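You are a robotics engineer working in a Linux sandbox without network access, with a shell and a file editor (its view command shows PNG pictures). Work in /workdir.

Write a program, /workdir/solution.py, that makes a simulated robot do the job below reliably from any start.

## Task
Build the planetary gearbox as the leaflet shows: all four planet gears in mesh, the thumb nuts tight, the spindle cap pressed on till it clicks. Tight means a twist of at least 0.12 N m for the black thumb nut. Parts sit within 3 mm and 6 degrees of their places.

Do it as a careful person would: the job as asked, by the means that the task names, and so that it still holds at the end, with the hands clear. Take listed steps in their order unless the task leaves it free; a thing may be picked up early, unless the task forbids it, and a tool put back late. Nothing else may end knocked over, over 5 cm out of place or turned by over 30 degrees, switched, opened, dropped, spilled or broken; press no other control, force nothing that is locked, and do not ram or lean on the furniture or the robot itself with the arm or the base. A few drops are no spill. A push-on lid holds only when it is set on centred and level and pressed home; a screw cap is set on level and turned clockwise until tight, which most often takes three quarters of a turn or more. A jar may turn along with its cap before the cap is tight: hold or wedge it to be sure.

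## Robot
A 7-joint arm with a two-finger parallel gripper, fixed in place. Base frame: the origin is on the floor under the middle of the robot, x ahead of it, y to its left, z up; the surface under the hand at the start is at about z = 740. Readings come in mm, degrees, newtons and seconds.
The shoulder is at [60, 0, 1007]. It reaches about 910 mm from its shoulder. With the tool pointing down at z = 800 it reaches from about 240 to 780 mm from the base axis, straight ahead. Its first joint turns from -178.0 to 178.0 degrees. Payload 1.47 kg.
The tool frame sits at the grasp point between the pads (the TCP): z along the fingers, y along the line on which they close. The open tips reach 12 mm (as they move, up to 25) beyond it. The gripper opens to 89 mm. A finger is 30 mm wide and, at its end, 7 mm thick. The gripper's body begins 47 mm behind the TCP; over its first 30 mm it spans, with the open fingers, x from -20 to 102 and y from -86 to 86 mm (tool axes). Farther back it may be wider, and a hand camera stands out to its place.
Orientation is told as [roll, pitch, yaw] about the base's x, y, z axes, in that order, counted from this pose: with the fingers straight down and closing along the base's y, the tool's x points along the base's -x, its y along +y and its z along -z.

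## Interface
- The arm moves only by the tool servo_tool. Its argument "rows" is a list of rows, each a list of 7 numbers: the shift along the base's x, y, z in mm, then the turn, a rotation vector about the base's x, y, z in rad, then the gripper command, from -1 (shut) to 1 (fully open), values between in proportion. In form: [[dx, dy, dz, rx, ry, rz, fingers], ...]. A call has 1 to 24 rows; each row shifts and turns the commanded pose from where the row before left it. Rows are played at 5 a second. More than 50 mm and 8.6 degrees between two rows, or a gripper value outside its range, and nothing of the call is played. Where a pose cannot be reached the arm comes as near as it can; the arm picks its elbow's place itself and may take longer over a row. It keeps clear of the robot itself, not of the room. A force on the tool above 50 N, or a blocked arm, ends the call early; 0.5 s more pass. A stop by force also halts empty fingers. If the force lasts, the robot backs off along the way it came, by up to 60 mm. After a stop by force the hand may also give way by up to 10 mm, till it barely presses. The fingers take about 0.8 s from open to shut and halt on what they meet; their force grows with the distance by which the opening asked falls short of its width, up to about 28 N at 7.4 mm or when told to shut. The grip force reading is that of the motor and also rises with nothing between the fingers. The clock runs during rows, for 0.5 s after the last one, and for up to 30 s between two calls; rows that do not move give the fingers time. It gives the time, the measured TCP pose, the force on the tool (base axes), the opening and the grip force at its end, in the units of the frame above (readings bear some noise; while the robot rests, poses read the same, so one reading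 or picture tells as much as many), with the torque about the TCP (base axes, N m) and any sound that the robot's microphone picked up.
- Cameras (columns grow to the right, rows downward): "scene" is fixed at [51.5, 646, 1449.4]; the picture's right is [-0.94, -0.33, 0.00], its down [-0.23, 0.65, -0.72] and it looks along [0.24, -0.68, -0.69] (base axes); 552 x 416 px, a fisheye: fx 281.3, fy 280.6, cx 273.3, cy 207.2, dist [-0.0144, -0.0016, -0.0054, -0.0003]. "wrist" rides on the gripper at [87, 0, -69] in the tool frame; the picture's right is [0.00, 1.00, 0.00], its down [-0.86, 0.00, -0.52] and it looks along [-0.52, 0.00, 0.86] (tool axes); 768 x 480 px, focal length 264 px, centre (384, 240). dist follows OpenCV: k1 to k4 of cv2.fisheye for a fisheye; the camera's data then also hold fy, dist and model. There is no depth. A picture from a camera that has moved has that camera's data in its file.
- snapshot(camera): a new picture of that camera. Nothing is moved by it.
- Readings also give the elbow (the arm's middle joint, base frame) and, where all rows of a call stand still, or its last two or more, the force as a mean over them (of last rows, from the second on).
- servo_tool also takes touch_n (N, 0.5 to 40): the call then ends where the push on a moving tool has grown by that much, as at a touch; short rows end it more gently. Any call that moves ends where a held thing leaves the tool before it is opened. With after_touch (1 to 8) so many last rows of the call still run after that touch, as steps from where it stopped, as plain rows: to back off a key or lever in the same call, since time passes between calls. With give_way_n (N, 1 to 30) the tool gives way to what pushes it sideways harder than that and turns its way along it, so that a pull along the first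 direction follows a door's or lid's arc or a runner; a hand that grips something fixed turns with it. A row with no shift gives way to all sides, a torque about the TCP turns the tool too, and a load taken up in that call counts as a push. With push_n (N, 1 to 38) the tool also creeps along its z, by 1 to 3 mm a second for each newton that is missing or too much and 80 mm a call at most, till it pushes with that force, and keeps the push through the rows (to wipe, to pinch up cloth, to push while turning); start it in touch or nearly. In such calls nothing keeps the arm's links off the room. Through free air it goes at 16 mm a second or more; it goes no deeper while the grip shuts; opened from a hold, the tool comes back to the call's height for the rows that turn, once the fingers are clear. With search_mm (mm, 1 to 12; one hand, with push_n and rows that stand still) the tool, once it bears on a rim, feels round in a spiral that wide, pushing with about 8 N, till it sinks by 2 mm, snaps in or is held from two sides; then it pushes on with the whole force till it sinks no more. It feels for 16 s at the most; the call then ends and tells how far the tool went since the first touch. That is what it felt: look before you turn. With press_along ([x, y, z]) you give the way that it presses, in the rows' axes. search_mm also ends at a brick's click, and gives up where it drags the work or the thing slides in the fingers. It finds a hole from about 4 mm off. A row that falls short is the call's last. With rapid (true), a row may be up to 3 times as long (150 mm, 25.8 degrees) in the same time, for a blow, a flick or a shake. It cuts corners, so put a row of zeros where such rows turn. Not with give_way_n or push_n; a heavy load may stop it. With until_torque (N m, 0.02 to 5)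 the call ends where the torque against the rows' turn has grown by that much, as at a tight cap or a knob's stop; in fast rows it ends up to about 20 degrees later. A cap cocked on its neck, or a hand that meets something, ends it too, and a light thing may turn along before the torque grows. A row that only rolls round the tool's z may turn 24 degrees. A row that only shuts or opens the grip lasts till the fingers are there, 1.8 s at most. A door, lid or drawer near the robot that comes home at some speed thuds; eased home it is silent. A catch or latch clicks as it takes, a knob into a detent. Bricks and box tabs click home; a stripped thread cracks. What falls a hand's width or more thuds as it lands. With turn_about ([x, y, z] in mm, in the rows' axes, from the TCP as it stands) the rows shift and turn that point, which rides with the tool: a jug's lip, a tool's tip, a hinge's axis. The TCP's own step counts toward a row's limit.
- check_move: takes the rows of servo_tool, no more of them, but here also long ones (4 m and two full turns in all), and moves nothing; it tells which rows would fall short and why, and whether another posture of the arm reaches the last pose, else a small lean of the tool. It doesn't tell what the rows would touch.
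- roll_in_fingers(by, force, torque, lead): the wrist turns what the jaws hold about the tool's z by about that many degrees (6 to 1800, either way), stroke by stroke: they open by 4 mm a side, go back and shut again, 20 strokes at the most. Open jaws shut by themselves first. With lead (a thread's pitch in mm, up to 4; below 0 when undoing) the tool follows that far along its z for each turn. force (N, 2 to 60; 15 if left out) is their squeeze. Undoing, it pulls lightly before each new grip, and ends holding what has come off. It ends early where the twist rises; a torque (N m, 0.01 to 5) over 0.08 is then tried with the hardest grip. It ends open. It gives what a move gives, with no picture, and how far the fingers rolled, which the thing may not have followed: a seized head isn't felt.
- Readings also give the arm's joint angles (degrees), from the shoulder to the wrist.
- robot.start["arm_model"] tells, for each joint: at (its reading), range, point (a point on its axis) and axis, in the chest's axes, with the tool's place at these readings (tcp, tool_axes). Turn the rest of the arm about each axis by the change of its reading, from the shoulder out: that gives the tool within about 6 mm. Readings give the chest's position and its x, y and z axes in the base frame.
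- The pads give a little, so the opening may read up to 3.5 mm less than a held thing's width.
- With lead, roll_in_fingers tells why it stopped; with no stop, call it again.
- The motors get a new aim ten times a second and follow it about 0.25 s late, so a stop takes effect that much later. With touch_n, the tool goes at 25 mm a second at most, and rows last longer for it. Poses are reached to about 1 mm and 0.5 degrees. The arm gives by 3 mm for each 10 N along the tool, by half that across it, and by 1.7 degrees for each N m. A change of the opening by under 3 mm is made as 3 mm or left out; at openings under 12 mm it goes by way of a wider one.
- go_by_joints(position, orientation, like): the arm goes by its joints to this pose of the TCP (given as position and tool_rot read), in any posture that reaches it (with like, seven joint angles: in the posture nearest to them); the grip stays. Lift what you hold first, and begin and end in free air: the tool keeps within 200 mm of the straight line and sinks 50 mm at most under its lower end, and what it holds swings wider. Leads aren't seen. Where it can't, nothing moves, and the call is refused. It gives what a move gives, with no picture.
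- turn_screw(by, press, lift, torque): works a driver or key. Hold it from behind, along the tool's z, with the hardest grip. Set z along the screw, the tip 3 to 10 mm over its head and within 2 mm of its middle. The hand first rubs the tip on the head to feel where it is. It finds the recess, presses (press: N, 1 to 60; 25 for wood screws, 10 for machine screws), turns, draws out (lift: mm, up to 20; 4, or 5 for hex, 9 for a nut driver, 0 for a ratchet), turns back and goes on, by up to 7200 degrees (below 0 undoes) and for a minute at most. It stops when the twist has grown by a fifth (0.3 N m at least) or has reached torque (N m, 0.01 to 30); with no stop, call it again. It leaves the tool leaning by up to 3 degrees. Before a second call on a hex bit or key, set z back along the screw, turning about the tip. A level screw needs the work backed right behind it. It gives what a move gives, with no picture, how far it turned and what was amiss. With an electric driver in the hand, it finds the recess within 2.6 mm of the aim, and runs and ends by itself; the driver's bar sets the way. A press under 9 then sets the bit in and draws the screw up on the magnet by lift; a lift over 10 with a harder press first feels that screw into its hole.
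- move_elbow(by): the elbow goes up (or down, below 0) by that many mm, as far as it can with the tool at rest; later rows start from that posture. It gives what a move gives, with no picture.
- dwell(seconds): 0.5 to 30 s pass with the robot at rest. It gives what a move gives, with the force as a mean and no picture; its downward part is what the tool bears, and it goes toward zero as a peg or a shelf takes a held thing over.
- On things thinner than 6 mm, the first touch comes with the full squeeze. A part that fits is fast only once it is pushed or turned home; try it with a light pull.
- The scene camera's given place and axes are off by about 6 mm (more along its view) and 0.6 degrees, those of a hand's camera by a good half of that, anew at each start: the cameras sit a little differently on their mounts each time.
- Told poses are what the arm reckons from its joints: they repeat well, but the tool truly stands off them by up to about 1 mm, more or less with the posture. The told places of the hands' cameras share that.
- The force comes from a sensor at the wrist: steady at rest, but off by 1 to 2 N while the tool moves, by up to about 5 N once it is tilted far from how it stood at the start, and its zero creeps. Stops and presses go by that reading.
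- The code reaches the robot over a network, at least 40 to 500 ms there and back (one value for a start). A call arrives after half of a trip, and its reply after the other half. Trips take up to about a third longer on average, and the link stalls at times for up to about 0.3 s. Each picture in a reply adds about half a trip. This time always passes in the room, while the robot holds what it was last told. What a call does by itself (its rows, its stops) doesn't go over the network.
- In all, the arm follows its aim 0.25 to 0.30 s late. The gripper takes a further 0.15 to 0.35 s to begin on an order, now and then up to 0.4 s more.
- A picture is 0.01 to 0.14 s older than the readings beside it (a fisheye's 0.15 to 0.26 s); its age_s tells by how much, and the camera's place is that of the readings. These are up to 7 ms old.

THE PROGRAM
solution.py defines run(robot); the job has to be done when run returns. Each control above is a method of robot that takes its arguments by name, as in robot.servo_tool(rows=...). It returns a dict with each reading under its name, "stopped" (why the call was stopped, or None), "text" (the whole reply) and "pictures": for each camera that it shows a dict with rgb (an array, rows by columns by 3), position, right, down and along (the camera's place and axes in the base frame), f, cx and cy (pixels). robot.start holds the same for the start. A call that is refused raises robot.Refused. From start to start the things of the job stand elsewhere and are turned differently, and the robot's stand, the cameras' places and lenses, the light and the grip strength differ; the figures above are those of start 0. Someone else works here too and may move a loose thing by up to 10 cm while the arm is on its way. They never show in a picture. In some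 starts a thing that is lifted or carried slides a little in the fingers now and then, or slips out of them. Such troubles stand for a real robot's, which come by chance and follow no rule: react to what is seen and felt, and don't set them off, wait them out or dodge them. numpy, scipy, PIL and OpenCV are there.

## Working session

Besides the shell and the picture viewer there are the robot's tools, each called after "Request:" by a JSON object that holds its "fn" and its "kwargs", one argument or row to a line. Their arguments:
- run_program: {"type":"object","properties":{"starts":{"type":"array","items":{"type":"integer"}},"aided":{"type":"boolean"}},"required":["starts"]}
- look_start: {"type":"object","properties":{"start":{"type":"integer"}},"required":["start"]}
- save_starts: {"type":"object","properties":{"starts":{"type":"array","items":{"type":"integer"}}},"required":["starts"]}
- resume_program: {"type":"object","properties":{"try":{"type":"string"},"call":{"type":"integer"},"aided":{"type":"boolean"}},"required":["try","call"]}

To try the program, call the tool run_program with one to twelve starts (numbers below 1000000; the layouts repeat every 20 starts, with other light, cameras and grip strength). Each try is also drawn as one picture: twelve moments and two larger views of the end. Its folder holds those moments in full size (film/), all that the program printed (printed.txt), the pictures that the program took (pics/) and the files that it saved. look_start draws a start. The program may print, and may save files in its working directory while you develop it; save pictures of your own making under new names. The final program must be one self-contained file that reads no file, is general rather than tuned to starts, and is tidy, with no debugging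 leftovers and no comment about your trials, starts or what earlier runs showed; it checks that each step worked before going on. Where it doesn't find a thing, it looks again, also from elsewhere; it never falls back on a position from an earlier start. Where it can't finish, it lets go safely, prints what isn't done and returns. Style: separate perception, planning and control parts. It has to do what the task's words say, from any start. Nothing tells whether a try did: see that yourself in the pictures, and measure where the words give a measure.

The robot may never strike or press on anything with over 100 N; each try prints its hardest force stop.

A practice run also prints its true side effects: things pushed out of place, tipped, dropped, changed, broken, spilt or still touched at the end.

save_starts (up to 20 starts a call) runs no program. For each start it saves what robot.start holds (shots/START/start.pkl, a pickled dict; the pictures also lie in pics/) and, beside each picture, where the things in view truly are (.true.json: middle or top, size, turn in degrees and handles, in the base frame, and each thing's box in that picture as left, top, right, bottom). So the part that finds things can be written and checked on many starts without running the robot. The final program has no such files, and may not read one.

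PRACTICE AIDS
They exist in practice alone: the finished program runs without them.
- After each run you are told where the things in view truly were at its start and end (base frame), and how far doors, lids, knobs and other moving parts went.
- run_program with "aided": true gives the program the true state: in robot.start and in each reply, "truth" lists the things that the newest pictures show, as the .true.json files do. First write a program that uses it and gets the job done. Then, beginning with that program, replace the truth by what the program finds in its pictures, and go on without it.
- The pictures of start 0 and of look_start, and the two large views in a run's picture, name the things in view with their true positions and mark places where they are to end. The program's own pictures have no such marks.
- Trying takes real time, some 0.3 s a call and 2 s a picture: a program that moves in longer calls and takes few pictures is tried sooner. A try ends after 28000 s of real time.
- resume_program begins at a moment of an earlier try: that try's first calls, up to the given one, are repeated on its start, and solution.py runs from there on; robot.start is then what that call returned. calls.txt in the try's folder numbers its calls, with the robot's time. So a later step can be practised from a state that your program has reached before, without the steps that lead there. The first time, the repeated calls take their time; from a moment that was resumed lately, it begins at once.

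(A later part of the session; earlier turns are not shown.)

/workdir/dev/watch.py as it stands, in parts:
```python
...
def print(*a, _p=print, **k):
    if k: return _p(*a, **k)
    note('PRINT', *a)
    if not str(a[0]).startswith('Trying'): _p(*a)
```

```bash
cd /workdir; cat src/00_head.py src/60_arm.py; cat tmp/ed.py; cat tmp/t49.py; python tmp/t49.py 031 032 2>&1 | tail -40
```

```text
"""Builds the planetary gearbox of the leaflet with one arm and its wrist camera.

The file has five parts: geometry and models of the parts, perception, planning,
control of the arm, and the job itself.  Lengths are in mm, angles in degrees.
"""
from functools import cached_property, reduce
from itertools import product

import cv2
import numpy as np
from scipy import ndimage
from scipy.spatial.transform import Rotation

cv2.setNumThreads(1)

UP = np.array([0.0, 0.0, 1.0])
TABLE_Z = 740.0
BOARD_Z = TABLE_Z + 9.0
PEDESTAL = 7.0  # the bearing waits on a pedestal of this height


# =============================================================================
# Geometry
# =============================================================================

def unit(v):
    v = np.asarray(v, float)
    return v / np.maximum(np.linalg.norm(v, axis=-1, keepdims=True), 1e-9)


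def wrap(angle, period=360.0):
    return (angle + period / 2) % period - period / 2


def heading(v):
    return np.degrees(np.arctan2(v[1], v[0]))


def towards(angle):
    """The level unit vector with this heading."""
    return np.array([np.cos(np.radians(angle)), np.sin(np.radians(angle)), 0.0])


def turn(axis, angle):
    return Rotation.from_rotvec(unit(axis) * np.radians(angle)).as_matrix()


def turn_vector(matrix):
    return Rotation.from_matrix(matrix).as_rotvec()


def angle_between(a, b):
    return np.degrees(np.arccos(np.clip(unit(a) @ unit(b), -1, 1)))


def swing(a, b):
    """The smallest rotation that takes direction a to direction b."""
    axis = np.cross(a, b)
    if np.linalg.norm(axis) < 1e-9:
        axis = np.cross(a, [0.6, 0.8, 0.0] if abs(a[2]) > 0.5 else UP)
    return turn(axis, angle_between(a, b))


class Pose:
    """A rigid transform: rotation R, then shift p."""

    def __init__(self, p=(0, 0, 0), R=None):
        self.p = np.array(p, float)
        self.R = np.eye(3) if R is None else np.array(R, float)

    @staticmethod
    def level(p, yaw=0.0):
        return Pose(p, turn(UP, yaw))

    def __matmul__(self, other):
        return Pose(self.R @ other.p + self.p, self.R @ other.R)

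    def __call__(self, points):
        return np.asarray(points, float) @ self.R.T + self.p

    def inverse(self):
        return Pose(-self.R.T @ self.p, self.R.T)

    def shifted(self, shift):
        return Pose(self.p + shift, self.R)

    def turned(self, rotation, about=None):
        about = self.p if about is None else about
        return Pose(about + rotation @ (self.p - about), rotation @ self.R)

    def nudged(self, step):
        """This pose after a step of three shifts and a rotation vector."""
        return Pose(self.p + step[:3], Rotation.from_rotvec(step[3:]).as_matrix() @ self.R)

    def step_to(self, other):
        return np.r_[other.p - self.p, turn_vector(other.R @ self.R.T)]

    def gap_to(self, other):
        step = self.step_to(other)
        return np.linalg.norm(step[:3]), np.degrees(np.linalg.norm(step[3:]))

    @property
    def axis(self):
        return self.R[:, 2]

    @property
    def tilt(self):
        return angle_between(self.axis, UP)

    @property
    def yaw(self):
        return heading((swing(self.axis, UP) @ self.R)[:, 0])



# =============================================================================
# Control
# =============================================================================

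class Setback(Exception):
    """A step did not work, but may if it is tried again."""


class Refusal(Setback):
    """The robot would not make a move."""


class Defeat(Exception):
    """The job cannot go on."""


class Arm:
    """Moves the tool and the fingers, and takes pictures."""

    TOOL_AT_ZERO = np.diag([-1.0, 1.0, -1.0])
    STILL = np.zeros(6)

    def __init__(self, robot, linkage, bench):
        self.robot, self.linkage, self.bench = robot, linkage, bench
        self.reading, self.mount = robot.start, Mount()
        self.pose = self.measured  # where the tool was last sent or seen, which is steadier than a reading
        self.fingers, self.clicked = 1.0, False
        self.held, self.held_width = None, 0.0  # the part between the fingers, at its pose in the tool's frame
        self.taken = Pose()  # that pose when the part was taken or last slid

    @property
    def measured(self):
        axes = Rotation.from_euler("xyz", self.reading["tool_rot"], degrees=True).as_matrix()
        return Pose(self.reading["position"], axes @ self.TOOL_AT_ZERO)

    @property
    def side(self):
        return self.linkage.attitude(self.pose)[1]

    @property
    def twist(self):
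        return self.reading["torque"][2]

    @property
    def opening(self):
        return self.reading["grip_width"]

    @property
    def stop(self):
        return self.reading.get("stopped") or ""

    @property
    def has_lost_hold(self):
        return self.held is not None and self.opening < self.held_width - 5

    def call(self, control, goal=None, **arguments):
        """Runs a control of the robot that should leave the tool at `goal`; tells whether it ran to its end."""
        try:
            self.reading = getattr(self.robot, control)(**arguments)
        except self.robot.Refused as refusal:
            raise Refusal(f"the robot refused a move ({refusal})") from None
        self.pose = goal if goal and not self.stop and self.is_at(goal) else self.measured
        self.clicked |= any(sound in str(self.reading.get("heard")) for sound in ("snap", "click"))
        if "passed its limit" in self.stop or "blocked" in self.stop:
            self.bench.caution = min(self.bench.caution + 40, 120)
        if self.has_lost_hold:
            raise Setback(f"the {self.held.kind} slipped out of the fingers")
        return not self.stop

    def play(self, steps, **options):
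        for first in range(0, len(steps), 24):
            batch = steps[first:first + 24]
            rows = [[*map(float, step), self.fingers] for step in batch]
            if not self.call("servo_tool", reduce(Pose.nudged, batch, self.pose), rows=rows, **options):
                return False
        return True

    def follow(self, way, stride=45.0, rest=1, **options):
        """Goes through the waypoints in straight lines; tells whether nothing stopped it."""
        steps = []
        for start, goal in zip([self.pose, *way], way):
            shift, angle = start.gap_to(goal)
            count = int(max(shift / stride, angle / 8.4)) + 1
            if shift > 0.05 or angle > 0.02:
                steps += [start.step_to(goal) / count] * count
        return self.play(steps + [self.STILL] * rest, **options)

    def is_at(self, goal):
        shift, angle = self.measured.gap_to(goal)
        return shift < 5 and angle < 2.5

    def travel(self, goal, opening=None):
        """Goes to a pose by a route over the things on the table, setting the fingers on the way."""
        if opening is not None:
            self.fingers = self.command(opening)
        for _ in range(2):
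            way = route(self.linkage, self.bench, self.pose, goal, self.opening, self.held)
            self.follow(way, 21 if self.held else 45, rest=2)
            if self.is_at(goal):
                return
            self.play([self.STILL] * 3)
            self.regain_posture()
        raise Setback("the arm did not get where it was sent")

    def swing_to(self, goal):
        """Goes to a pose high over the table by the joints, into the posture with the elbow up."""
        orientation = Rotation.from_matrix(goal.R @ self.TOOL_AT_ZERO).as_euler("xyz", degrees=True)
        posture = self.linkage.posture(goal)
        try:
            self.call("go_by_joints", position=goal.p.tolist(), orientation=orientation.tolist(),
                      **({} if posture is None else {"like": posture.tolist()}))
        except Refusal:
            self.follow(route(self.linkage, self.bench, self.pose, goal, self.opening, self.held))

    def regain_posture(self):
        """Goes up and into the usual posture, with the tool pointing down."""
        high = np.r_[self.linkage.shoulder[:2], TABLE_Z + 340] + 430 * towards(self.linkage.bearing(self.pose.p))
        self.rise(80)
        self.follow([self.linkage.within_reach(Pose(high, self.pose.R))])
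        self.swing_to(self.linkage.posed(high, 0))

    def feel(self, goal, force, stride=5.0):
        """Goes slowly towards a pose; tells whether it got there without a touch of that force."""
        return self.follow([goal], stride, touch_n=force)

    def spiral(self, force, width):
        """Feels round for a hole while pressing down."""
        self.play([self.STILL] * 3, push_n=force, search_mm=width, press_along=[0, 0, -1])
        self.pose = self.measured

    def rise(self, height):
        return self.follow([self.linkage.within_reach(self.pose.shifted(height * UP))], 20)

    def lift_clear(self):
        """Rises straight up until the hand, and what it holds, is above everything near."""
        self.rise(max(self.bench.headroom(self.pose, self.opening, self.held), 5))

    def roll(self, angle, step, advance=0.0, **options):
        """Rolls about the tool's axis (clockwise from behind) in rows of at most `step`, advancing along it."""
        count = int(np.ceil(abs(angle) / step))
        axis = self.pose.axis
        return self.play([np.r_[advance * axis, np.radians(angle) * axis] / count] * count, **options)

    @staticmethod
    def command(opening):
        return float(np.clip(2 * opening / FULL_OPENING - 1, -1, 1))

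    def open_to(self, opening):
        self.held, self.fingers = None, self.command(opening)
        self.play([self.STILL] * 2)

    def close_on(self, width):
        """Grips with the full force; tells whether the fingers met something of about that width."""
        self.open_to(width - 12 if width > 30 else 0)
        self.held_width = self.opening
        return -3.5 < self.opening - width < 3

    def look(self):
        picture = self.robot.snapshot(camera="wrist")["pictures"]["wrist"]
        self.mount.learn(self.measured, camera_pose(picture))
        view = View(picture, self.mount, self.opening)
        self.pose = view.tool
        return view
def sub(path, old, new):
    s=open(path).read(); assert s.count(old)==1,(path,old,s.count(old)); open(path,'w').write(s.replace(old,new))
def between(path, a, b, new):
    s=open(path).read(); i=s.index(a); j=s.index(b,i) if b else len(s); open(path,'w').write(s[:i]+new+s[j:])
D,P,A,S,J=['/workdir/src/'+n+'.py' for n in ('40_detect','50_plan','60_arm','70_scout','80_job')]
import re,sys,glob,numpy as np
for r in sorted(sum([glob.glob(f'runs/{x}_start*') for x in sys.argv[1:]],[])):
    t=open(r+'/log.txt').read(); kind=None; seq=[]; 
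    for l in t.splitlines():
        m=re.search(r'== choose \((\w+)',l)
        if m: kind=m[1]
        if '== check_built' in l: seq=[]
        m=re.search(r"servo_tool \{(.*?)\} -> \[([^\]]*)\] \[([^\]]*)\] F \[([^\]]*)\] T \[([^\]]*)\]",l)
        if m: p=np.array(m[2].split(','),float); yaw=float(m[3].split(',')[2]); F=m[4]; T=m[5]
        m=re.search(r'== lower +-> (\S+)',l)
        if m and kind=='crank':
            seq.append((p,yaw,float(m[1])))
            if float(m[1])<2:
                d=p-seq[0][0]; a=np.radians(yaw+180); x=np.array([np.cos(a),np.sin(a)]); y=np.array([x[1],-x[0]])
                print(r[5:],len(seq),f'dx {d[:2]@x:.1f} dy {d[:2]@y:.1f} dyaw {yaw-seq[0][1]:.1f} first {seq[0][2]} F {F} T {T}')
031_start147 1 dx 0.0 dy 0.0 dyaw 0.0 first -1.85 F 0.7, 1.0, 1.4 T -0.16, 0.13, 0.04
031_start148 13 dx 1.4 dy 0.3 dyaw -0.2 first 7.89 F -0.1, -0.2, 1.2 T 0.0, 0.04, -0.01
031_start155 11 dx 0.8 dy 0.5 dyaw -0.1 first 8.07 F 0.0, 0.0, 0.7 T -0.03, 0.04, 0.01
031_start156 6 dx 1.0 dy -1.4 dyaw 0.1 first 8.16 F -0.9, -1.7, 5.5 T 0.0, 0.07, 0.02
031_start157 3 dx -0.3 dy -0.8 dyaw 0.2 first 7.73 F -3.1, 0.1, 8.6 T -0.23, -0.04, -0.04
031_start158 11 dx 0.8 dy -0.4 dyaw 0.3 first 7.46 F -1.5, -1.2, 5.6 T 0.03, 0.05, -0.02
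031_start159 1 dx 0.0 dy 0.0 dyaw 0.0 first -0.32 F -1.2, 0.2, 1.1 T -0.03, -0.17, -0.03
031_start160 3 dx 0.5 dy -1.4 dyaw -0.5 first 7.62 F -1.3, -0.8, 7.4 T 0.01, 0.04, 0.03
031_start161 2 dx -1.0 dy -0.1 dyaw 0.5 first 7.19 F -0.2, -1.6, 5.0 T 0.07, 0.0, -0.01
031_start162 2 dx -0.3 dy -0.8 dyaw 0.0 first 8.17 F -3.0, -1.6, 9.7 T 0.11, -0.12, 0.0
031_start163 4 dx 0.0 dy 0.4 dyaw -4.7 first 6.66 F 0.5, -0.4, 5.0 T 0.04, 0.11, 0.02
031_start164 3 dx 0.6 dy 0.3 dyaw 4.8 first 7.21 F -0.7, 0.7, 5.9 T -0.05, -0.04, 0.0
032_start165 18 dx 1.8 dy 0.5 dyaw -0.2 first 7.24 F 0.0, -0.3, 5.0 T -0.06, 0.07, -0.01
032_start165 6 dx 0.3 dy 0.2 dyaw -0.3 first 6.62 F 0.3, 0.0, 0.6 T 0.02, 0.12, -0.01
032_start165 4 dx -0.4 dy 0.6 dyaw 4.8 first 6.7 F 0.1, 0.9, 4.9 T -0.02, 0.15, -0.02
032_start166 8 dx 0.5 dy -0.5 dyaw 0.3 first 8.23 F 0.2, 1.0, 4.0 T -0.21, -0.13, 0.01
032_start167 2 dx 0.8 dy 0.7 dyaw 0.0 first 7.2 F -1.5, 0.6, 6.5 T -0.02, 0.15, 0.03
032_start168 14 dx -0.3 dy -0.9 dyaw 0.3 first 8.45 F 0.7, 1.0, 0.6 T -0.05, 0.05, 0.0
032_start169 16 dx 2.0 dy 0.8 dyaw -0.3 first 7.56 F -0.6, 1.6, 4.2 T -0.08, 0.1, -0.03
032_start170 3 dx 1.5 dy 1.1 dyaw 0.1 first 7.83 F -1.1, -0.5, 4.3 T 0.08, -0.12, 0.01
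032_start171 3 dx 0.7 dy -0.2 dyaw 0.2 first 8.38 F -0.3, 0.1, 4.5 T 0.05, -0.14, -0.01
032_start172 2 dx 0.0 dy 0.1 dyaw -0.3 first 7.22 F -0.7, 1.1, 5.7 T -0.14, 0.21, 0.01
032_start173 2 dx 1.2 dy -0.6 dyaw -0.5 first 7.26 F -0.4, -0.8, 4.5 T 0.07, 0.0, 0.01
032_start174 5 dx 0.4 dy -0.0 dyaw 0.2 first 8.02 F -2.1, -1.4, 6.7 T -0.09, 0.03, -0.01
032_start175 5 dx 0.9 dy 0.4 dyaw -0.2 first 7.31 F -0.3, -0.7, 1.3 T 0.07, 0.01, 0.01
032_start176 9 dx 1.2 dy 0.2 dyaw -0.2 first 8.13 F 0.1, 0.1, 5.8 T -0.11, 0.11, 0.01
```

```bash
cd /workdir; cat src/50_plan.py
```

```text
# =============================================================================
# Planning: reach, clearance, routes and grips
# =============================================================================

class Linkage:
    """The arm's joints, to tell which tool poses it reaches with its elbow up."""

    def __init__(self, start):
        model = start["arm_model"]
        chest = Pose(start["chest position"], np.transpose(start["chest axes"]))
        self.rest, self.limits = np.array(model["at"]), np.array(model["range"])
        self.points, self.axes = chest(model["point"]), unit(model["axis"]) @ chest.R.T
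        self.tool = chest @ Pose(model["tcp"], Rotation.from_matrix(np.transpose(model["tool_axes"])).as_matrix())
        self.shoulder = self.points[1]

    def forward(self, joints):
        turns = Rotation.from_rotvec(self.axes * np.radians(joints - self.rest)[:, None]).as_matrix()
        moved, points, axes = Pose(), [], []
        for point, axis, rotation in zip(self.points, self.axes, turns):
            points.append(moved(point))
            axes.append(moved.R @ axis)
            moved = moved @ Pose(point - rotation @ point, rotation)
        return moved @ self.tool, np.array(points), np.array(axes)

    def bearing(self, point):
        return heading(point - self.shoulder)

    def distance(self, point):
        return np.linalg.norm((point - self.shoulder)[:2])

    def attitude(self, tool):
        """The tool's lean (a rotation vector) and the side of its camera, both seen from the shoulder."""
        local = turn(UP, -self.bearing(tool.p)) @ tool.R
        lean = swing(-UP, local[:, 2])
        return turn_vector(lean), heading(lean.T @ local[:, 0])

    def posed(self, point, side, lean=(0, 0, 0)):
        return Pose(point, turn(UP, self.bearing(point)) @ Rotation.from_rotvec(lean).as_matrix() @ tool_down(side))

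    def posture(self, tool):
        """The joint angles for this tool pose, or None if it is out of easy reach."""
        if np.linalg.norm(tool([0, 0, -247]) - self.shoulder) > 722:
            return None
        joints = np.array([self.bearing(tool.p), 10, 0, 100, 0, 80, -self.attitude(tool)[1]])
        free = [0, 1, 3, 4, 5, 6]
        for _ in range(40):
            reached, points, axes = self.forward(joints)
            error = reached.step_to(tool) * [1, 1, 1, 300, 300, 300]
            if np.linalg.norm(error) < 0.5:
                wrist = points[5] - self.shoulder
                inside = np.all((joints > self.limits[:, 0] + 12) & (joints < self.limits[:, 1] - 12))
                clear = np.linalg.norm(wrist[:2]) > 170 and points[5, 2] > BOARD_Z + 75
                return joints if inside and clear and np.linalg.norm(wrist) < 642 else None
            jacobian = np.c_[np.cross(axes, reached.p - points), 300 * axes][free].T
            step = np.degrees(np.linalg.solve(jacobian.T @ jacobian + 100 * np.eye(6), jacobian.T @ error))
            joints[free] += step * min(1, 20 / np.abs(step).max())
        return None

    def within_reach(self, tool):
        """This pose, drawn in towards the shoulder as far as the arm's length demands."""
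        outward = towards(self.bearing(tool.p))
        for _ in range(80):
            wrist = tool([0, 0, -247]) - self.shoulder
            across = wrist - tool.axis * (wrist @ tool.axis)
            if np.linalg.norm(wrist - 76 * unit(across)) < 643:
                break
            tool = tool.shifted(-2 * outward)
        return tool


class Relief:
    """How high things stand within `margin` of each spot of the table, and at least `floor`."""

    CELL, CELLS, CORNER = 4.0, 500, np.array([-700.0, -1000.0])

    def __init__(self, things, floor, margin):
        heights = np.full((self.CELLS, self.CELLS), floor, np.float32)
        for thing in things:
            np.maximum.at(heights, self.cells(thing.skin), thing.skin[:, 2])
        self.heights = cv2.dilate(heights, disc(2 * margin / self.CELL))

    def cells(self, points):
        cells = np.clip((points[..., :2] - self.CORNER) / self.CELL, 0, self.CELLS - 1).astype(int)
        return cells[..., 0], cells[..., 1]

    def at(self, points):
        return self.heights[self.cells(points)]


class Bench:
    """What is known to stand on the table."""

    LEAFLET_LEAN, LEAFLET_TOP = 0.3, TABLE_Z + LEAFLET_HEIGHT + 10

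    def __init__(self):
        self.built, self.loose, self.boards, self.leaflet = [], [], [], None
        self.pedestals = []  # the bearing as it was first found, in place of the pedestal that it leaves behind
        self.strays = []  # lost things, where they were last known to be
        self.caution = 0.0  # how much higher than usual the hand travels

    @property
    def things(self):
        return self.built + self.loose

    @property
    def base(self):
        return self.built[0]

    @property
    def area(self):
        """An outline round the boards, with room for the second one if only one was found."""
        return hull(*self.boards) if len(self.boards) > 1 else circle(480, self.boards[0].mean(0))

    def move_base(self, base):
        """Takes the base, and all that is fitted to it, to a new pose."""
        change = base.pose @ self.base.pose.inverse()
        self.built = [thing.at(change @ thing.pose) for thing in self.built]

    def fitted(self, kind):
        return [thing for thing in self.built if thing.kind == kind]

    def ground(self, points, margin=0.0):
        height = np.full(np.shape(points)[:-1], TABLE_Z)
        for board in self.boards:
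            height[outside(board, points) < margin] = BOARD_Z
        return height

    def leaflet_gap(self, tool, opening):
        if self.leaflet is None:
            return np.inf
        corners = tool(box_corners(hand_boxes(opening)).reshape(-1, 3))
        gaps = outside(self.leaflet, corners) + self.LEAFLET_LEAN * (corners[:, 2] - TABLE_Z)
        return np.maximum(gaps, corners[:, 2] - self.LEAFLET_TOP).min()

    def clearance(self, tool, opening, skip=None):
        """The hand's least distance from anything, up to 6 mm; its bulky parts are given a margin."""
        fingers, bulk = finger_boxes(opening), np.vstack([PALM, CAMERA_HOUSING]) + [[-2], [2]]
        boxes = np.vstack([fingers, bulk])
        corners = tool(box_corners(boxes).reshape(-1, 3))
        tips = tool(np.linspace(*box_corners(fingers[::len(FINGER)])[:, [[1, 3], [5, 7]]].swapaxes(0, 1), 7))
        lowest = np.vstack([corners, tips.reshape(-1, 3)])
        least = min(6.0, self.leaflet_gap(tool, opening) - 8, (lowest[:, 2] - self.ground(lowest, 3)).min() + 1)
        local = tool.inverse()
        for thing in self.things:
            if thing is not skip and least > 0:
                bound = np.hypot(thing.shape.radius, thing.shape.height / 2) + 6
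                near = boxes[[box_distance(box[None], local(thing.middle[None]))[0] < bound for box in boxes]]
                points = thing.skin[thing.skin[:, 2] > corners[:, 2].min() - 6]
                if len(near) and len(points):
                    least = min(least, box_distance(near, local(points)).min())
        return least

    def safe_heights(self, tools, opening, held=None):
        """For each pose, the lowest height of the tool at which it passes over what stands near.

        A part is carried so low that it would just fall clear of the fingers, and not tumble; its far ends may sag.
        """
        points, floor, margin = box_points(hand_boxes(opening)), BOARD_Z + 34, 44
        gaps = np.full(len(points), 8.0 if held else 12.0)
        if held:
            points, margin = np.vstack([points, held.skin]), 16
            floor = BOARD_Z + max(tip_depth(opening) - held.skin[:, 2].min() - 5, 0)
            gaps = np.r_[gaps, 7 + 0.13 * np.linalg.norm(held.skin[:, :2], axis=1)]
        relief = Relief(self.things + self.pedestals + self.strays, floor, margin)
        return np.array([(relief.at(tool(points)) + gaps - points @ tool.R[2]).max() for tool in tools]) + self.caution

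    def headroom(self, tool, opening, held=None):
        return max(self.safe_heights([tool], opening, held)[0] - tool.p[2], 0.0)

    def hazard(self, spots, radius):
        """How badly a round part would fare if it fell at these spots: on a step, or near the edge of the table."""
        steps = Relief(self.things + self.pedestals, BOARD_Z, radius + 20).at(spots) - BOARD_Z
        rims = np.any([np.abs(outside(board, spots)) < radius for board in self.boards], 0)
        remoteness = np.clip(outside(self.area, spots) / 40 + 3, 1, 5)
        return (0.25 + np.maximum(np.minimum(steps / 10, 1.5), rims)) * remoteness


def clear_of_leaflet(bench, tool, opening):
    for _ in range(20):
        if bench.leaflet_gap(tool, opening) > 20:
            break
        tool = tool.shifted(8 * unit(np.r_[tool.p[:2] - bench.leaflet.mean(0), 0]))
    return tool


def safest_bend(linkage, bench, start, goal, radius):
    """The spot by way of which a round part is best carried from one spot to another."""
    middle = (start[:2] + goal[:2]) / 2
    bends = middle + 20 * (np.indices((17, 17)).reshape(2, -1).T - 8)
    reach = np.linalg.norm(bends - linkage.shoulder[:2], axis=1)
    bends = np.vstack([middle, bends[(outside(bench.area, bends) < -20) & (reach > 300) & (reach < 720)]])
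    risks = sum(bench.hazard(np.linspace(end[:2], bends, 40), radius).mean(0) * np.linalg.norm(bends - end[:2], axis=1)
                for end in (start, goal))
    return bends[risks.argmin()]


def route(linkage, bench, start, goal, opening, held=None):
    """Waypoints over everything on the table.

    The wrist never turns through its stop, and a leaning tool is set upright on the way, so that it cannot flip.
    """
    def knot_at(pose):
        lean, side = linkage.attitude(pose)
        return np.r_[pose.p, np.degrees(lean), side]

    first, last = knot_at(start), knot_at(goal)
    upright, knots = np.array([1, 1, 1, 0, 0, 0, 1]), [first, last]
    carried = held is not None and np.linalg.norm((last - first)[:2]) > 40
    if np.linalg.norm(last - first) > 40:
        knots = [first, *(knot * upright for knot in knots if np.linalg.norm(knot[3:6]) > 14), last]
    if carried and held.shape.radius < 20:
        bend = np.r_[safest_bend(linkage, bench, first, last, held.shape.radius), ((first + last) / 2 * upright)[2:]]
        knots.insert(1 + (np.linalg.norm(first[3:6]) > 14), bend)
    way = [start]
    for first, last in zip(knots, knots[1:]):
        change = last - first
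        count = int(max(np.linalg.norm(change[:3]) / (16 if held else 40), np.linalg.norm(change[3:]) / 7.5)) + 1
        for share in np.arange(1, count + 1) / count:
            point, lean, side = np.split(first + share * change, [3, 6])
            if share < 1:
                point = point + towards(linkage.bearing(point)) * max(0, 250 - linkage.distance(point))
            way.append(linkage.posed(point, side[0], np.radians(lean)))
    heights = ndimage.maximum_filter1d(bench.safe_heights(way, opening, held), 3)
    if not carried:
        heights = np.maximum(heights, [pose.p[2] for pose in way])
    way = [linkage.within_reach(Pose([*pose.p[:2], height], pose.R)) for pose, height in zip(way, heights)]
    return [way[0], *(clear_of_leaflet(bench, pose, opening) for pose in way[1:-1]), way[-1], goal]


class Handle:
    """A place to take a part: its middle, its width and top, and the height that the fingertips stay above."""

    def __init__(self, width, floor, top, centre=(0, 0), sides=range(0, 360, 15), offsets=(0, 4, -4), cost=0.0):
        self.width, self.floor, self.top, self.centre = width, floor, top, np.r_[centre[:2], 0.0]
        self.sides, self.offsets, self.cost = sides, offsets, cost


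class Grip:
    """The tool's pose in the frame of a part, and the width between the pads."""

    SLACK = 9.0

    def __init__(self, pose, width, cost):
        self.pose, self.width, self.cost = pose, width, cost

    @property
    def opening(self):
        return self.width + self.SLACK


HANDLES = {
    "bearing": [Handle(21.6, 1.2, 7, offsets=(0,))],
    "carrier": [Handle(60, 0.8, 6, offsets=(0, 6, -6))],
    "ring": [handle for stud in STUDS for handle in (
        Handle(17, 14, 38.6, stud, [heading(-stud)], (-9,)),
        Handle(17, 28, 38.6, stud, [heading(stud) + 90, heading(stud) - 90], (0,), cost=1.5),
        Handle(17, 14, 38.6, stud, [heading(stud)], (9,), cost=2.5))],
    "sun": [Handle(18, 20.5, 33.8)],
    "planet": [Handle(13.8, 15, 22.7, offsets=(0, 3, -3, 6, -6))],
    "bracket": [handle for stud in STUDS for handle in (
        Handle(19.2, 1.2, 7.5, 35 * unit(stud), [heading(-stud)], (0,)),
        Handle(19.2, 1.2, 7.5, 35 * unit(stud), [heading(stud)], (0,), cost=2),
        Handle(19.2, 1.2, 7.5, 50 * unit(stud), [heading(-stud)], (0,), cost=2))],
    "nut": [Handle(24.3, 4, 14, offsets=(0, 5, -5)), Handle(24.3, 7.5, 14, offsets=(0, 5, -5), cost=0.5)],
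    "crank": [Handle(26, 1.2, 8, sides=(0, 180), offsets=(0, 6, -6))],
    "cap": [Handle(17.9, 4, 13)],
}

# The width and the middle of each round section at which a part may be taken askew.
WAISTS = {"planet": [(27.6, 7 * UP)], "sun": [(18, 25 * UP), (18, 31 * UP), (27.6, 7 * UP)], "cap": [(17.9, 7 * UP)],
          "nut": [(24.3, 9.7 * UP), (24.3, 6 * UP)], "bearing": [(21.6, 3.5 * UP)], "carrier": [(60, 3 * UP)],
          "crank": [(15, (30, 0, 21)), (15, (30, 0, 27))]}

# The tilt from which a part still falls back upright.
STEADY = {"planet": 40, "sun": 25, "nut": 15, "cap": 25, "bearing": 40, "carrier": 40, "crank": 20}


def widest_between_pads(shape, tool, width):
    """The width of what comes between the pads when they shut on a part, all in the part's frame."""
    x, y, z = tool.inverse()(shape.skin).T
    return 2 * np.abs(y[(np.abs(x) < 16) & (z < tip_depth(width) + 1)]).max(initial=0)


def upright_grips(kind):
    """Grips with the tool along the part's axis or leaning a little, and dearer ones that lean more to reach far."""
    shape = SHAPES[kind]
    for handle, lean in product(HANDLES[kind], (0, 6, -6, 12, -12, 20, -20, 30, -30)):
        for side in handle.sides:
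            axes = tool_down(side) @ turn([0, 1, 0], lean)
            steep, slope = abs(lean) > 12, axes[2, 0]
            for offset in handle.offsets + (11 * np.sign(slope),) * steep:
                bite = handle.floor + 15 * abs(slope) - offset * slope
                pose = Pose(handle.centre + bite * UP + axes @ [offset, 0, -tip_depth(handle.width)], axes)
                if handle.top - bite > 3.3 - 0.5 * steep and not (
                        steep and widest_between_pads(shape, pose, handle.width) > handle.width + 1.4):
                    yield Grip(pose, handle.width, handle.cost + abs(lean) / 3 + abs(offset) / 15 + 12 * steep)


def fit_for_seating(kind, grip):
    """Whether a part may go to its seat in this grip; a small one is rather set down and taken anew."""
    return angle_between(grip.pose.axis, -UP) < (19 if SHAPES[kind].radius < 20 else 36)


def askew_grips(part):
    """Grips across a waist of a part, with the tool within about 30 degrees of straight down."""
    down = part.pose.R.T @ -UP
    choices = [tool_down(side) @ turn([0, 1, 0], lean)
               for side in heading(down) + np.arange(0, 360, 15) for lean in range(-175, 181, 5)]
    choices = [axes for axes in choices if axes[:, 2] @ down > 0.85]
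    bites = (0, 9), (0, 6), (5, 6), (-5, 6), (9, 5), (-9, 5), (0, 3)
    for (width, middle), axes, (offset, bite) in product(WAISTS.get(part.kind, ()), choices, bites):
        pose = Pose(middle + axes @ [offset, 0, bite - tip_depth(width)], axes)
        if widest_between_pads(part.shape, pose, width) < width + 1.4:
            yield Grip(pose, width, 1 + abs(offset) / 9 + 4 * abs(axes[:, 1] @ down) + 4 * (bite < 5))


class Planner:
    """Chooses where to look from, how to take a part and how to put it down."""

    LYING_COST = 25.0

    def __init__(self, linkage, bench):
        self.linkage, self.bench = linkage, bench
        self.failed = []  # tool poses at which a part could not be taken

    def lookout(self, bearing, lean):
        """A tool pose high over the table, leaning outwards."""
        point = np.r_[self.linkage.shoulder[:2], TABLE_Z + 350] + 480 * towards(bearing)
        return self.linkage.posed(point, 0, np.radians([0, -lean, 0]))

    def viewpoint(self, spot, height, side=0.0, aside=0.0):
        """A tool pose from which the camera sees a spot from above, clear of the fingers."""
        tool = self.linkage.posed(np.r_[spot[:2], TABLE_Z + height], side) @ Pose([-25, aside, 0])
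        tool = tool.shifted(self.bench.headroom(tool, FULL_OPENING) * UP)
        return self.linkage.within_reach(clear_of_leaflet(self.bench, tool, FULL_OPENING))

    def search_spots(self, near):
        """Spots that cover the boards and the table round them, beginning at `near`."""
        spots = near[:2] + 150 * (np.indices((13, 13)).reshape(2, -1).T - 6)
        spots = [spot for spot in spots[outside(self.bench.area, spots) < 130]
                 if 250 < self.linkage.distance(np.r_[spot, 0]) < 780]
        return [near[:2], *sorted(spots, key=lambda spot: np.linalg.norm(spot - near[:2]) or np.inf)]

    def strain(self, tool):
        """A cost for wrist angles far from the middle of their range."""
        lean, side = self.linkage.attitude(tool)
        lean = np.degrees(np.linalg.norm(lean))
        return (side / 100) ** 2 + (lean / 35) ** 2 if abs(side) < 155 and lean < 66 else np.inf

    def reaches(self, tool):
        """Whether the arm gets there with its wrist clear of everything."""
        joints = self.linkage.posture(tool)
        if joints is None:
            return False
        wrist = self.linkage.forward(joints)[1][5]
        return all(np.linalg.norm(thing.middle - wrist) > 75 + thing.shape.radius for thing in self.bench.things)

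    def tightness(self, tool, openings, retreat, skip=None):
        """A cost for a tight fit of the hand; infinite if it would touch something or is out of reach."""
        if not self.reaches(tool):
            return np.inf
        least = np.inf
        for pose, opening in [(tool, opening) for opening in openings] + [(tool.shifted(retreat / 2), openings[0])]:
            least = min(least, self.bench.clearance(pose, opening, skip))
            if least < 0.4:
                return np.inf
        return 6 / least - 1 if self.reaches(tool.shifted(retreat)) else np.inf

    def best_grip(self, part, grips, onward, hope=lambda grip: 0.0):
        """The cheapest grip, or None; `onward` gives the cost of putting the part down, which is at least `hope`."""
        def first_cost(grip):
            tool = part.pose @ grip.pose
            repeated = sum(shift < 40 and angle < 25 for shift, angle in map(tool.gap_to, self.failed))
            return grip.cost + self.strain(tool) + 8 * repeated

        ranked = [(cost + hope(grip), cost, grip) for grip, cost in zip(grips, map(first_cost, grips))]
        best, least = None, 60.0
        for bound, cost, grip in sorted(ranked, key=lambda entry: entry[0]):
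            if bound >= least:
                break
            tool = part.pose @ grip.pose
            if best is None or cost + onward(grip) < least:
                cost += self.tightness(tool, (grip.opening, grip.width), -30 * tool.axis, part)
                if cost < least and cost + onward(grip) < least:
                    best, least = grip, cost + onward(grip)
        return best

    def seating(self, grip, seats, rise, known):
        """(cost, seat) for the best of a part's seats with this grip; `known` keeps what was worked out before."""
        best = np.inf, None
        for seat in seats:
            tool = seat @ grip.pose
            key = (grip.width, *np.round(np.r_[tool.p * 3, tool.R[:, 0] * 50, tool.axis * 50]).astype(int))
            if key not in known:
                known[key] = self.strain(tool), None
            strain, tightness = known[key]
            if strain < best[0]:
                if tightness is None:
                    tightness = self.tightness(tool, (grip.width + 7, grip.width), rise * UP)
                    known[key] = strain, tightness
                best = min(best, (strain + tightness, seat), key=lambda entry: entry[0])
        return best

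    def direct_grip(self, part, seats, rise):
        """The best grip for taking a part straight to its seat, or None."""
        grips, known = [grip for grip in upright_grips(part.kind) if fit_for_seating(part.kind, grip)], {}
        return self.best_grip(part, grips, lambda grip: self.seating(grip, seats, rise, known)[0])

    def free_spots(self, part):
        """Places on the boards with room to set a part down, the best first."""
        shares = np.indices((11, 11)).reshape(2, -1).T / 10
        spots = np.vstack([b[0] + shares @ [b[1] - b[0], b[3] - b[0]] for b in self.bench.boards])
        spots = spots[np.min([outside(board, spots) for board in self.bench.boards], 0) < -part.shape.radius - 15]
        room = np.min([np.linalg.norm(spots - thing.middle[:2], axis=1) - thing.shape.radius - part.shape.radius
                       for thing in self.bench.things + self.bench.pedestals if thing is not part], 0)
        cost = (0.15 * np.abs(np.linalg.norm(spots - self.linkage.shoulder[:2], axis=1) - 520)
                + 0.03 * np.linalg.norm(spots - part.middle[:2], axis=1) - np.minimum(room, 60))
        chosen = []
        for spot in spots[room > 8][np.argsort(cost[room > 8])]:
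            if all(np.linalg.norm(spot - other[:2]) > 50 for other in chosen):
                chosen.append(np.r_[spot, BOARD_Z])
        return chosen[:5]

    def stances(self, part, grip):
        """(cost, pose over the origin) to release a part in: so that it comes to stand, or else to lie on its side."""
        steady, lean = STEADY.get(part.kind, 5), angle_between(grip.pose.axis, -UP)
        tips = [(3 * (tip / steady) ** 2, tip) for tip in range(0, steady + 1, 5)]
        tips += [(self.LYING_COST, tip) for tip in (90, 100) if part.pose.tilt > 115]
        options = [(cost + ((lean - tip) / 35) ** 2, turn(np.cross(grip.pose.axis, -UP), tip))
                   for cost, tip in tips if 0 <= lean - tip + 1e-6 < 66]
        for cost, rotation in options + [(self.LYING_COST, part.pose.R)] * int(40 < part.pose.tilt <= 115):
            pose = Pose(-rotation @ [0, 0, part.shape.height / 2], rotation)
            foot = part.at(pose).foot
            drop = max(0, foot + 1.5 - (pose @ grip.pose)(box_corners(hand_boxes(grip.width)))[..., 2].min())
            if drop < 8:
                yield cost + drop / 2, pose.shifted((drop - foot) * UP)

    def unhandiness(self, part, lying):
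        """A cost for being hard to take again: a lying part best points away from the robot, the crank across."""
        bearing = self.linkage.bearing(part.pose.p)
        if lying:
            return abs(wrap(heading(part.pose.axis) - bearing)) / 20
        return abs(wrap(part.pose.yaw - bearing - 90, 180)) / 20 if part.kind == "crank" else 0.0

    def resting(self, part, grip, spots):
        """(cost, pose) for setting a part down on a free spot with this grip."""
        options = []
        for cost, stance in sorted(self.stances(part, grip), key=lambda entry: entry[0])[:3]:
            for rank, spot in enumerate(spots):
                for yaw in range(0, 360, 30):
                    pose = Pose.level(spot, yaw) @ stance
                    unhandy = self.unhandiness(part.at(pose), cost >= self.LYING_COST)
                    options.append((cost + rank / 4 + unhandy + self.strain(pose @ grip.pose) / 2, pose))
        for cost, pose in sorted(options, key=lambda entry: entry[0])[:60]:
            tool = pose @ grip.pose
            if cost < np.inf and self.tightness(tool, (grip.opening, grip.width), -30 * tool.axis, part) < 6:
                return cost, pose
        return np.inf, None

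    def as_held(self, part, grip):
        """A pose on a free spot in which the tool points straight down, however the part sits in it."""
        spot = [*self.free_spots(part), np.r_[self.bench.boards[0].mean(0), BOARD_Z]][0]
        tool = self.linkage.posed(spot, 0)
        lowest = min(part.at(tool @ grip.pose.inverse()).foot, BOARD_Z - tip_depth(grip.width) - 1.5)
        return tool.shifted((BOARD_Z - lowest) * UP) @ grip.pose.inverse()

    def restaging_grip(self, part):
        """The best grip for setting a part down upright or handier, or None."""
        spots, hopes, costs = self.free_spots(part), {}, {}

        def family(grip):
            """Grips that differ only by a turn about the part's axis are put down alike."""
            return grip.width, *np.round(np.r_[grip.pose.R[2] * 50, grip.pose.inverse().p]).astype(int)

        def hope(grip):
            if family(grip) not in hopes:
                hopes[family(grip)] = min((cost for cost, _ in self.stances(part, grip)), default=np.inf)
            return hopes[family(grip)]

        def onward(grip):
            if family(grip) not in costs:
                costs[family(grip)] = self.resting(part, grip, spots)[0]
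            return costs[family(grip)]

        return self.best_grip(part, [*upright_grips(part.kind), *askew_grips(part)], onward, hope)
```

```bash
cd /workdir; grep -n "== choose" runs/032_start171/log.txt | head -8; awk '/== choose \(ring/{f=1} f{print; n++} n>46{exit}' runs/032_start171/log.txt | cut -c1-210
```

```text
128:[138s #79] == choose (bearing) -> (<bearing p[325.77 356.02 756.42] yaw-0.7 tilt0.1 s0.79>, <grip w22 c0.0 lean0 p[ 0.   0.  26.3]>, True)  cpu0.3
153:[164s #93] == choose (carrier) -> (<carrier p[363.71 437.86 749.21] yaw43.6 tilt0.5 s0.79>, <grip w60 c0.0 lean0 p[ 0.   0.  21.8]>, True)  cpu2.2
178:[192s #107] == choose (ring) -> (<ring p[316.28 544.92 750.04] yaw70.3 tilt0.2 s0.80>, <grip w17 c0.6 lean0 p[-55.  -31.8  39.2]>, True)  cpu0.1
309:[359s #192] == choose (ring) -> (<ring p[322.05 433.03 755.94] yaw28.6 tilt8.0 s0.78>, <grip w17 c1.5 lean0 p[ 0.  54.5 53.2]>, True)  cpu0.1
334:[387s #206] == choose (sun) -> (<sun p[285.18 406.77 749.07] yaw10.4 tilt0.2 s0.76>, <grip w18 c0.0 lean0 p[ 0.   0.  45.7]>, True)  cpu1.3
349:[398s #214] == choose (sun) -> (<sun p[273.61 383.86 749.04] yaw11.7 tilt0.2 s0.76>, <grip w18 c0.0 lean0 p[ 0.   0.  45.7]>, True)  cpu1.1
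374:[428s #228] == choose (planet) -> (<planet p[239.7  432.48 749.68] yaw1.7 tilt0.3 s0.74>, <grip w14 c0.2 lean0 p[ 1.5  2.6 40.1]>, True)  cpu2.1
400:[457s #243] == choose (planet) -> (<planet p[549.61 177.95 747.44] yaw-3.5 tilt30.5 s0.73>, <grip w14 c0.0 lean0 p[ 0.   0.  40.1]>, True)  cpu1.8
[192s #107] == choose (ring) -> (<ring p[316.28 544.92 750.04] yaw70.3 tilt0.2 s0.80>, <grip w17 c0.6 lean0 p[-55.  -31.8  39.2]>, True)  cpu0.1
[199s #108]    servo_tool {'n': 24, 'd': [-181.6, 144.5, -15.0]} -> [327.7, 482.2, 850.0] [-0.1, -0.3, -79.6] F [-0.1, 0.1, -0.2] T [0.0, -0.02, -0.02] w 26.2 0.1 q [19, 33, 49, 105, -30, 56, -20]   
[200s #109]    servo_tool {'n': 2, 'd': [0.0, 0.0, 0.0]} -> [327.7, 482.2, 849.9] [-0.1, -0.3, -79.7] F [-0.09, -0.05, -0.29] T [0.0, -0.01, -0.03] w 26.2 0.0 q [19, 33, 49, 105, -30, 56, -20]   
[200s #110]   snap 47
[200s #110] == seen ring [ 0.  -0.4 -0.8] [-0.   0.  -0.1] s0.82
[202s #111]    servo_tool {'n': 3, 'd': [0.1, 0.2, -36.7]} -> [326.9, 482.8, 813.4] [0.1, -0.1, -79.7] F [-0.1, 0.3, -0.1] T [-0.03, -0.01, -0.02] w 26.2 0.0 q [21, 36, 46, 107, -33, 52, -18]   
[204s #112]    servo_tool {'touch_n': 5, 'n': 6, 'd': [0.0, -0.1, -25.0]} -> [327.3, 482.7, 788.9] [0.2, -0.1, -79.7] F [-0.3, 0.1, -0.5] T [-0.02, -0.05, -0.01] w 26.2 0.1 q [22, 38, 44, 107, -35, 49, -16]   
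[206s #113]    servo_tool {'n': 2, 'd': [0.0, 0.0, 0.0]} -> [327.3, 482.6, 788.7] [0.2, -0.1, -79.7] F [-0.18, 0.06, -0.47] T [-0.01, -0.03, -0.01] w 14.8 26.7 q [22, 38, 44, 107, -35, 49, -16]   
[207s #114]    servo_tool {'n': 4, 'd': [0.0, 0.0, 40.8]} -> [327.2, 482.8, 829.5] [0.1, -0.1, -79.6] F [-0.2, 0.0, -0.8] T [0.0, 0.0, -0.02] w 14.8 26.7 q [20, 34, 47, 106, -31, 53, -19]   
[207s #115]   snap 48
[207s #115] == fit_held  -> (<ring p[63.49 -0.3  39.15] yaw143.8 tilt179.7 s0.06>, True)  cpu0.6
[211s #116]    servo_tool {'n': 9, 'd': [0.0, 0.0, 140.0]} -> [327.3, 482.0, 969.2] [0.1, -0.1, -79.7] F [0.2, 0.0, -0.8] T [0.01, 0.05, -0.01] w 14.8 27.0 q [15, 24, 55, 96, -21, 71, -25]   
[211s #117]   snap 49
[211s #117] == fit_held  -> (<ring p[63.32 -0.23 39.08] yaw-46.3 tilt179.8 s0.10>, True)  cpu0.6
[211s #117] == check_held  -> True p[63.3 -0.2 39.1] axis[0.  0.2] yaw30.4 s0.10 cpu1.2
[218s #118]    servo_tool {'n': 24, 'd': [130.3, -179.9, -96.0]} -> [456.8, 302.8, 873.4] [0.3, 0.1, -128.9] F [-0.1, 0.1, -0.9] T [0.01, -0.02, -0.03] w 14.1 27.0 q [-3, 16, 42, 118, -14, 51, -4]   
[219s #119]    servo_tool {'n': 4, 'd': [8.1, -11.2, -9.9]} -> [465.0, 292.2, 863.5] [0.4, 0.1, -132.2] F [0.27, 0.06, -1.08] T [0.03, 0.04, -0.01] w 14.1 27.4 q [-3, 17, 41, 119, -15, 49, -1]   
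[219s #120]   snap 50
[219s #120] == fit_held  -> (<ring p[63.59  0.06 39.06] yaw-110.4 tilt179.8 s0.06>, True)  cpu0.6
[223s #121]    servo_tool {'n': 9, 'd': [0.0, 0.0, 140.0]} -> [465.5, 291.9, 1004.3] [0.4, 0.1, -132.2] F [0.4, -0.2, -1.2] T [0.05, 0.07, -0.01] w 14.1 26.8 q [-5, 6, 43, 106, -5, 70, -9]   
[223s #122]   snap 51
[223s #122] == fit_held  -> (<ring p[63.6   0.03 39.12] yaw-103.6 tilt179.7 s0.10>, True)  cpu0.6
[223s #122] == check_held  -> True p[63.6  0.  39.1] axis[0.2 0.2] yaw29.9 s0.10 cpu1.1
[223s #122] == check_built  -> True [('base', [511.4, 337.5], 136.0, 0.77), ('carrier', [511.2, 337.7], -0.1, 0.81)] cpu0.1
[228s #123]    servo_tool {'n': 18, 'd': [1.5, -0.1, -158.6]} -> [466.3, 292.0, 844.7] [0.0, 0.1, -134.2] F [0.11, 0.19, -1.05] T [0.02, 0.0, -0.01] w 14.1 26.8 q [-3, 19, 41, 119, -17, 47, 2]   
[230s #124]    servo_tool {'touch_n': 6, 'n': 22, 'd': [-0.0, -0.0, -60.4]} -> [467.0, 292.3, 842.8] [0.0, 0.2, -134.2] F [-0.2, -0.1, 0.4] T [0.0, 0.04, -0.01] w 14.1 27.3 q [-3, 20, 41, 119, -18, 47, 2] {'sto
[230s #124] == lower  -> 53.90  cpu0.0
[231s #125]    servo_tool {'n': 3, 'd': [0.0, 0.0, 20.2]} -> [466.4, 292.3, 862.2] [0.0, 0.1, -134.2] F [0.1, 0.1, -1.0] T [0.03, 0.03, -0.01] w 14.1 27.3 q [-4, 17, 42, 118, -15, 49, 1]   
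[233s #126]    servo_tool {'n': 4, 'd': [-0.1, -0.4, -0.2]} -> [466.3, 292.3, 862.9] [0.4, 0.2, -134.2] F [0.04, -0.11, -0.86] T [0.08, 0.01, -0.02] w 14.1 27.1 q [-4, 17, 42, 119, -16, 49, 1]   
[233s #127]   snap 52
[233s #127] == fit_held  -> (<ring p[63.24  0.2  39.23] yaw169.7 tilt179.7 s0.07>, True)  cpu0.5
[237s #128]    servo_tool {'n': 9, 'd': [0.0, 0.0, 140.0]} -> [466.2, 291.5, 1002.8] [0.4, 0.2, -134.2] F [-0.1, 0.0, -1.2] T [0.03, 0.0, -0.02] w 14.1 26.8 q [-6, 6, 44, 106, -5, 70, -6]   
[237s #129]   snap 53
[237s #129] == fit_held  -> (<ring p[63.62 -0.29 39.15] yaw-171.9 tilt179.8 s0.09>, True)  cpu0.5
[237s #129] == check_held  -> True p[63.6 -0.3 39.1] axis[-0.2 -0.1] yaw30.5 s0.09 cpu1.1
[237s #129] == check_built  -> True [('base', [511.2, 337.4], 135.9, 0.77), ('carrier', [511.0, 337.6], -0.1, 0.81)] cpu0.1
[242s #130]    servo_tool {'n': 18, 'd': [1.3, -0.5, -156.9]} -> [467.5, 291.8, 845.5] [0.1, -0.3, -133.6] F [0.21, 0.0, -0.96] T [0.02, 0.01, -0.01] w 14.1 27.2 q [-1, 19, 39, 119, -16, 48, 1]   
[244s #131]    servo_tool {'touch_n': 6, 'n': 22, 'd': [-0.0, 0.0, -60.4]} -> [468.5, 292.1, 842.9] [0.1, -0.3, -133.7] F [0.1, 0.0, 0.1] T [0.01, 0.0, -0.02] w 14.1 26.6 q [-3, 20, 41, 118, -18, 48, 2] {'stopp
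[244s #131] == lower  -> 53.42  cpu0.0
[245s #132]    servo_tool {'n': 3, 'd': [-0.9, -0.9, 1.4]} -> [467.1, 290.8, 844.0] [0.1, -0.3, -133.7] F [-0.09, -0.01, -0.98] T [0.06, -0.01, -0.01] w 14.1 26.4 q [-4, 20, 41, 119, -18, 48, 2]   
[247s #133]    servo_tool {'touch_n': 13, 'n': 24, 'd': [0.0, 0.0, -47.1]} -> [467.7, 291.1, 842.6] [0.1, -0.3, -133.6] F [-0.8, -0.2, 0.5] T [0.06, -0.03, -0.01] w 14.1 26.9 q [-3, 20, 41, 119, -18, 48, 2] {'s
[247s #133] == lower  -> 53.12  cpu0.0
[248s #134]    servo_tool {'n': 3, 'd': [1.4, 0.1, 1.4]} -> [468.7, 290.7, 843.4] [-0.5, -0.3, -133.6] F [-0.21, 0.22, -1.08] T [0.0, -0.03, -0.01] w 14.1 27.2 q [-4, 20, 41, 119, -17, 48, 1]   
[250s #135]    servo_tool {'touch_n': 8, 'n': 24, 'd': [0.0, 0.0, -46.9]} -> [469.0, 291.0, 842.7] [-0.5, -0.3, -133.6] F [-0.1, -0.1, 0.0] T [0.03, -0.02, -0.02] w 14.1 27.1 q [-4, 20, 41, 118, -17, 48, 1] {'s
[250s #135] == lower  -> 53.23  cpu0.0
[252s #136]    servo_tool {'n': 3, 'd': [-2.9, 0.2, 1.4]} -> [466.0, 291.1, 844.1] [0.0, -0.2, -133.6] F [-0.13, -0.15, -0.98] T [0.07, -0.02, -0.02] w 14.1 26.8 q [-4, 20, 41, 119, -17, 47, 2]   
[253s #137]    servo_tool {'touch_n': 8, 'n': 24, 'd': [0.0, 0.0, -47.0]} -> [466.5, 291.3, 842.8] [0.0, -0.2, -133.6] F [0.3, 0.0, -0.1] T [0.06, 0.03, -0.02] w 14.1 26.9 q [-3, 20, 41, 119, -18, 47, 2] {'stop
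```

```bash
cd /workdir; cat dev/watch.py; cat tmp/t54.py; python - <<'E'
import re,glob,collections
d=collections.defaultdict(list)
for r in sorted(glob.glob('runs/03[12]_start*')):
    for l in open(r+'/log.txt'):
        if '== check_held' in l: 
            d[r].append(l.strip())
print(d[sorted(d)[0]][:3])
E
```

```text
# ---- dev: log the key methods ----
KIND={'gearbox base':'base','thrust bearing':'bearing','planet carrier':'carrier','ring gear':'ring','sun gear':'sun','planet gear':'planet','top bracket':'bracket','black thumb nut':'nut','gearbox crank':'crank','spindle cap':'cap'}
def _fmt(x):
    if isinstance(x, Pose): return _ps(x)
    if isinstance(x, Grip): return f"<grip w{x.width:.0f} c{x.cost:.1f} lean{angle_between(x.pose.axis,-UP):.0f} p{np.round(x.pose.p,1)}>"
    if isinstance(x, View): return 'view'
    if isinstance(x, (tuple, list)): return '(' + ', '.join(_fmt(y) for y in x) + ')'
    if isinstance(x, (float, np.floating)): return f"{x:.2f}"
    return str(x)
def _watch(cls, name, args=True, before=False, after=None):
    f = getattr(cls, name)
    def g(s, *a, **k):
        if before: note('>>', name, _fmt(a) if args else '')
        t0 = _tm.process_time(); r = f(s, *a, **k)
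        try:
          if not before or r is not None or after: note('==', name, _fmt(a) if args and not before else '', '' if r is None and after else '-> ' + _fmt(r), after(s) if after else '', f'cpu{_tm.process_time()-t0:.1f}')
        except Exception as e: note('== log failed', name, repr(e))
        return r
    setattr(cls, name, g)
def _truth(s, kinds=None):
    T = s.arm.robot.truth or []
    return 'TRUTH ' + '; '.join(f"{KIND[t['name']]} {t['centre']} y{t['yaw']:.0f} t{t.get('tilt',0)}" for t in T if t['name'] in KIND and (kinds is None or KIND[t['name']] in kinds) and (not s.bench.built or np.linalg.norm(np.array(t['centre'][:2]) - s.bench.base.pose.p[:2]) < 80))
def _held(s):
    h = s.arm.held; return f"p{np.round(h.pose.p,1)} axis{np.round(np.degrees(h.pose.axis[:2]),1)} yaw{heading(h.pose.R[:,0]):.1f} s{h.support:.2f}"
_watch(Scout, 'inspect'); _watch(Scout, 'find', before=True)
_watch(Scout, 'draw_overview', after=lambda s: (np.round([b.mean(0) for b in s.bench.boards]).tolist(), None if s.bench.leaflet is None else len(s.bench.leaflet)))
_watch(Scout, 'find_base', after=lambda s: (s.bench.base, s.arm.mount.error.p, np.degrees(turn_vector(s.arm.mount.error.R))))
_watch(Scout, 'check_held', False, after=_held)
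_watch(Scout, 'check_built', False, after=lambda s: [(t.kind, np.round(t.pose.p[:2], 1).tolist(), round(float(wrap(t.pose.yaw - (s.bench.base.pose.yaw if t.kind != 'base' else 0), PERIOD[t.kind])), 1), round(float(t.support), 2)) for t in s.bench.built if t.kind in ('base', 'carrier', 'sun')])
_refit = Scout.refit
def _r(s, view, thing, spread, *a):
    r = _refit(s, view, thing, spread, *a)
    if spread in (STANDING, LYING, SEATED): st = thing.pose.step_to(r.pose); note('== seen', thing.kind, np.round(st[:3], 1), np.round(np.degrees(st[3:]), 1), f's{r.support:.2f}')
    return r
Scout.refit = _r
_watch(Builder, 'choose'); _watch(Builder, 'lower', False); _watch(Builder, 'set_down', before=True); _watch(Builder, 'tighten', False); _watch(Builder, 'twist_borne', False); _watch(Scout, 'fit_held', False); _watch(Builder, 'run_down', False)
_watch(Builder, 'put_on', False, after=lambda s: _truth(s, ('base', s.bench.built[-1].kind)) if s.arm.robot.truth else '')
_watch(Planner, 'resting', False) if 0 else None
_init = Setback.__init__
def _sb(s, *a): _init(s, *a); note('!! SETBACK', *a)
Setback.__init__ = _sb
def print(*a, _p=print, **k):
    if k: return _p(*a, **k)
    note('PRINT', *a)
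    if not str(a[0]).startswith('Trying'): _p(*a)
import re,sys,glob,numpy as np
for r in sorted(sum([glob.glob(f'runs/{x}_start*') for x in sys.argv[1:]],[])):
    out=[];n=0;second=0;B=[];sb=[]
    for l in open(r+'/log.txt'):
        if "'until_torque': 0.18" in l: out.append('S' if 'torque grew' in l else 'f')
        m=re.search(r'== twist_borne +-> (\S+)',l)
        if m: out.append(m[1].lstrip('0'))
        m=re.search(r'== tighten +-> (\S+)',l)
        if m: out.append('|' if m[1]=='True' else 'FAIL|')
        if '== fit_held' in l: n+=1
        if '== check_held' in l: second+=n>1; n=0
        m=re.search(r"check_built +-> True \[\('base', \[([^\]]*)\], (\S+),",l)
        if m: B.append([*map(float,m[1].split(',')),float(m[2])])
        if 'SETBACK' in l: sb.append(l.split('SETBACK')[1].strip()[4:28])
        if re.search(r"heard[^}]*(crack|thud)",l): sb.append(re.search(r"crack|thud",l)[0])
    B=np.array(B)
    print(r[-3:],' '.join(out),'2nd',second,'base',np.round(B[-1]-B[0],1),'pre-nut',np.round(B[-9]-B[0],1),sb)
['[202s #114] == check_held  -> True p[ 0.2 -0.1 26.6] axis[-0.3  0.1] yaw-0.0 s0.75 cpu0.0', '[207s #116] == check_held  -> True p[ 0.2 -0.1 26.6] axis[-0.3  0.1] yaw0.0 s0.74 cpu0.0', '[232s #128] == check_held  -> True p[ 0.2  0.1 23.2] axis[-6.1 -0.7] yaw-29.9 s0.69 cpu0.0']
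```

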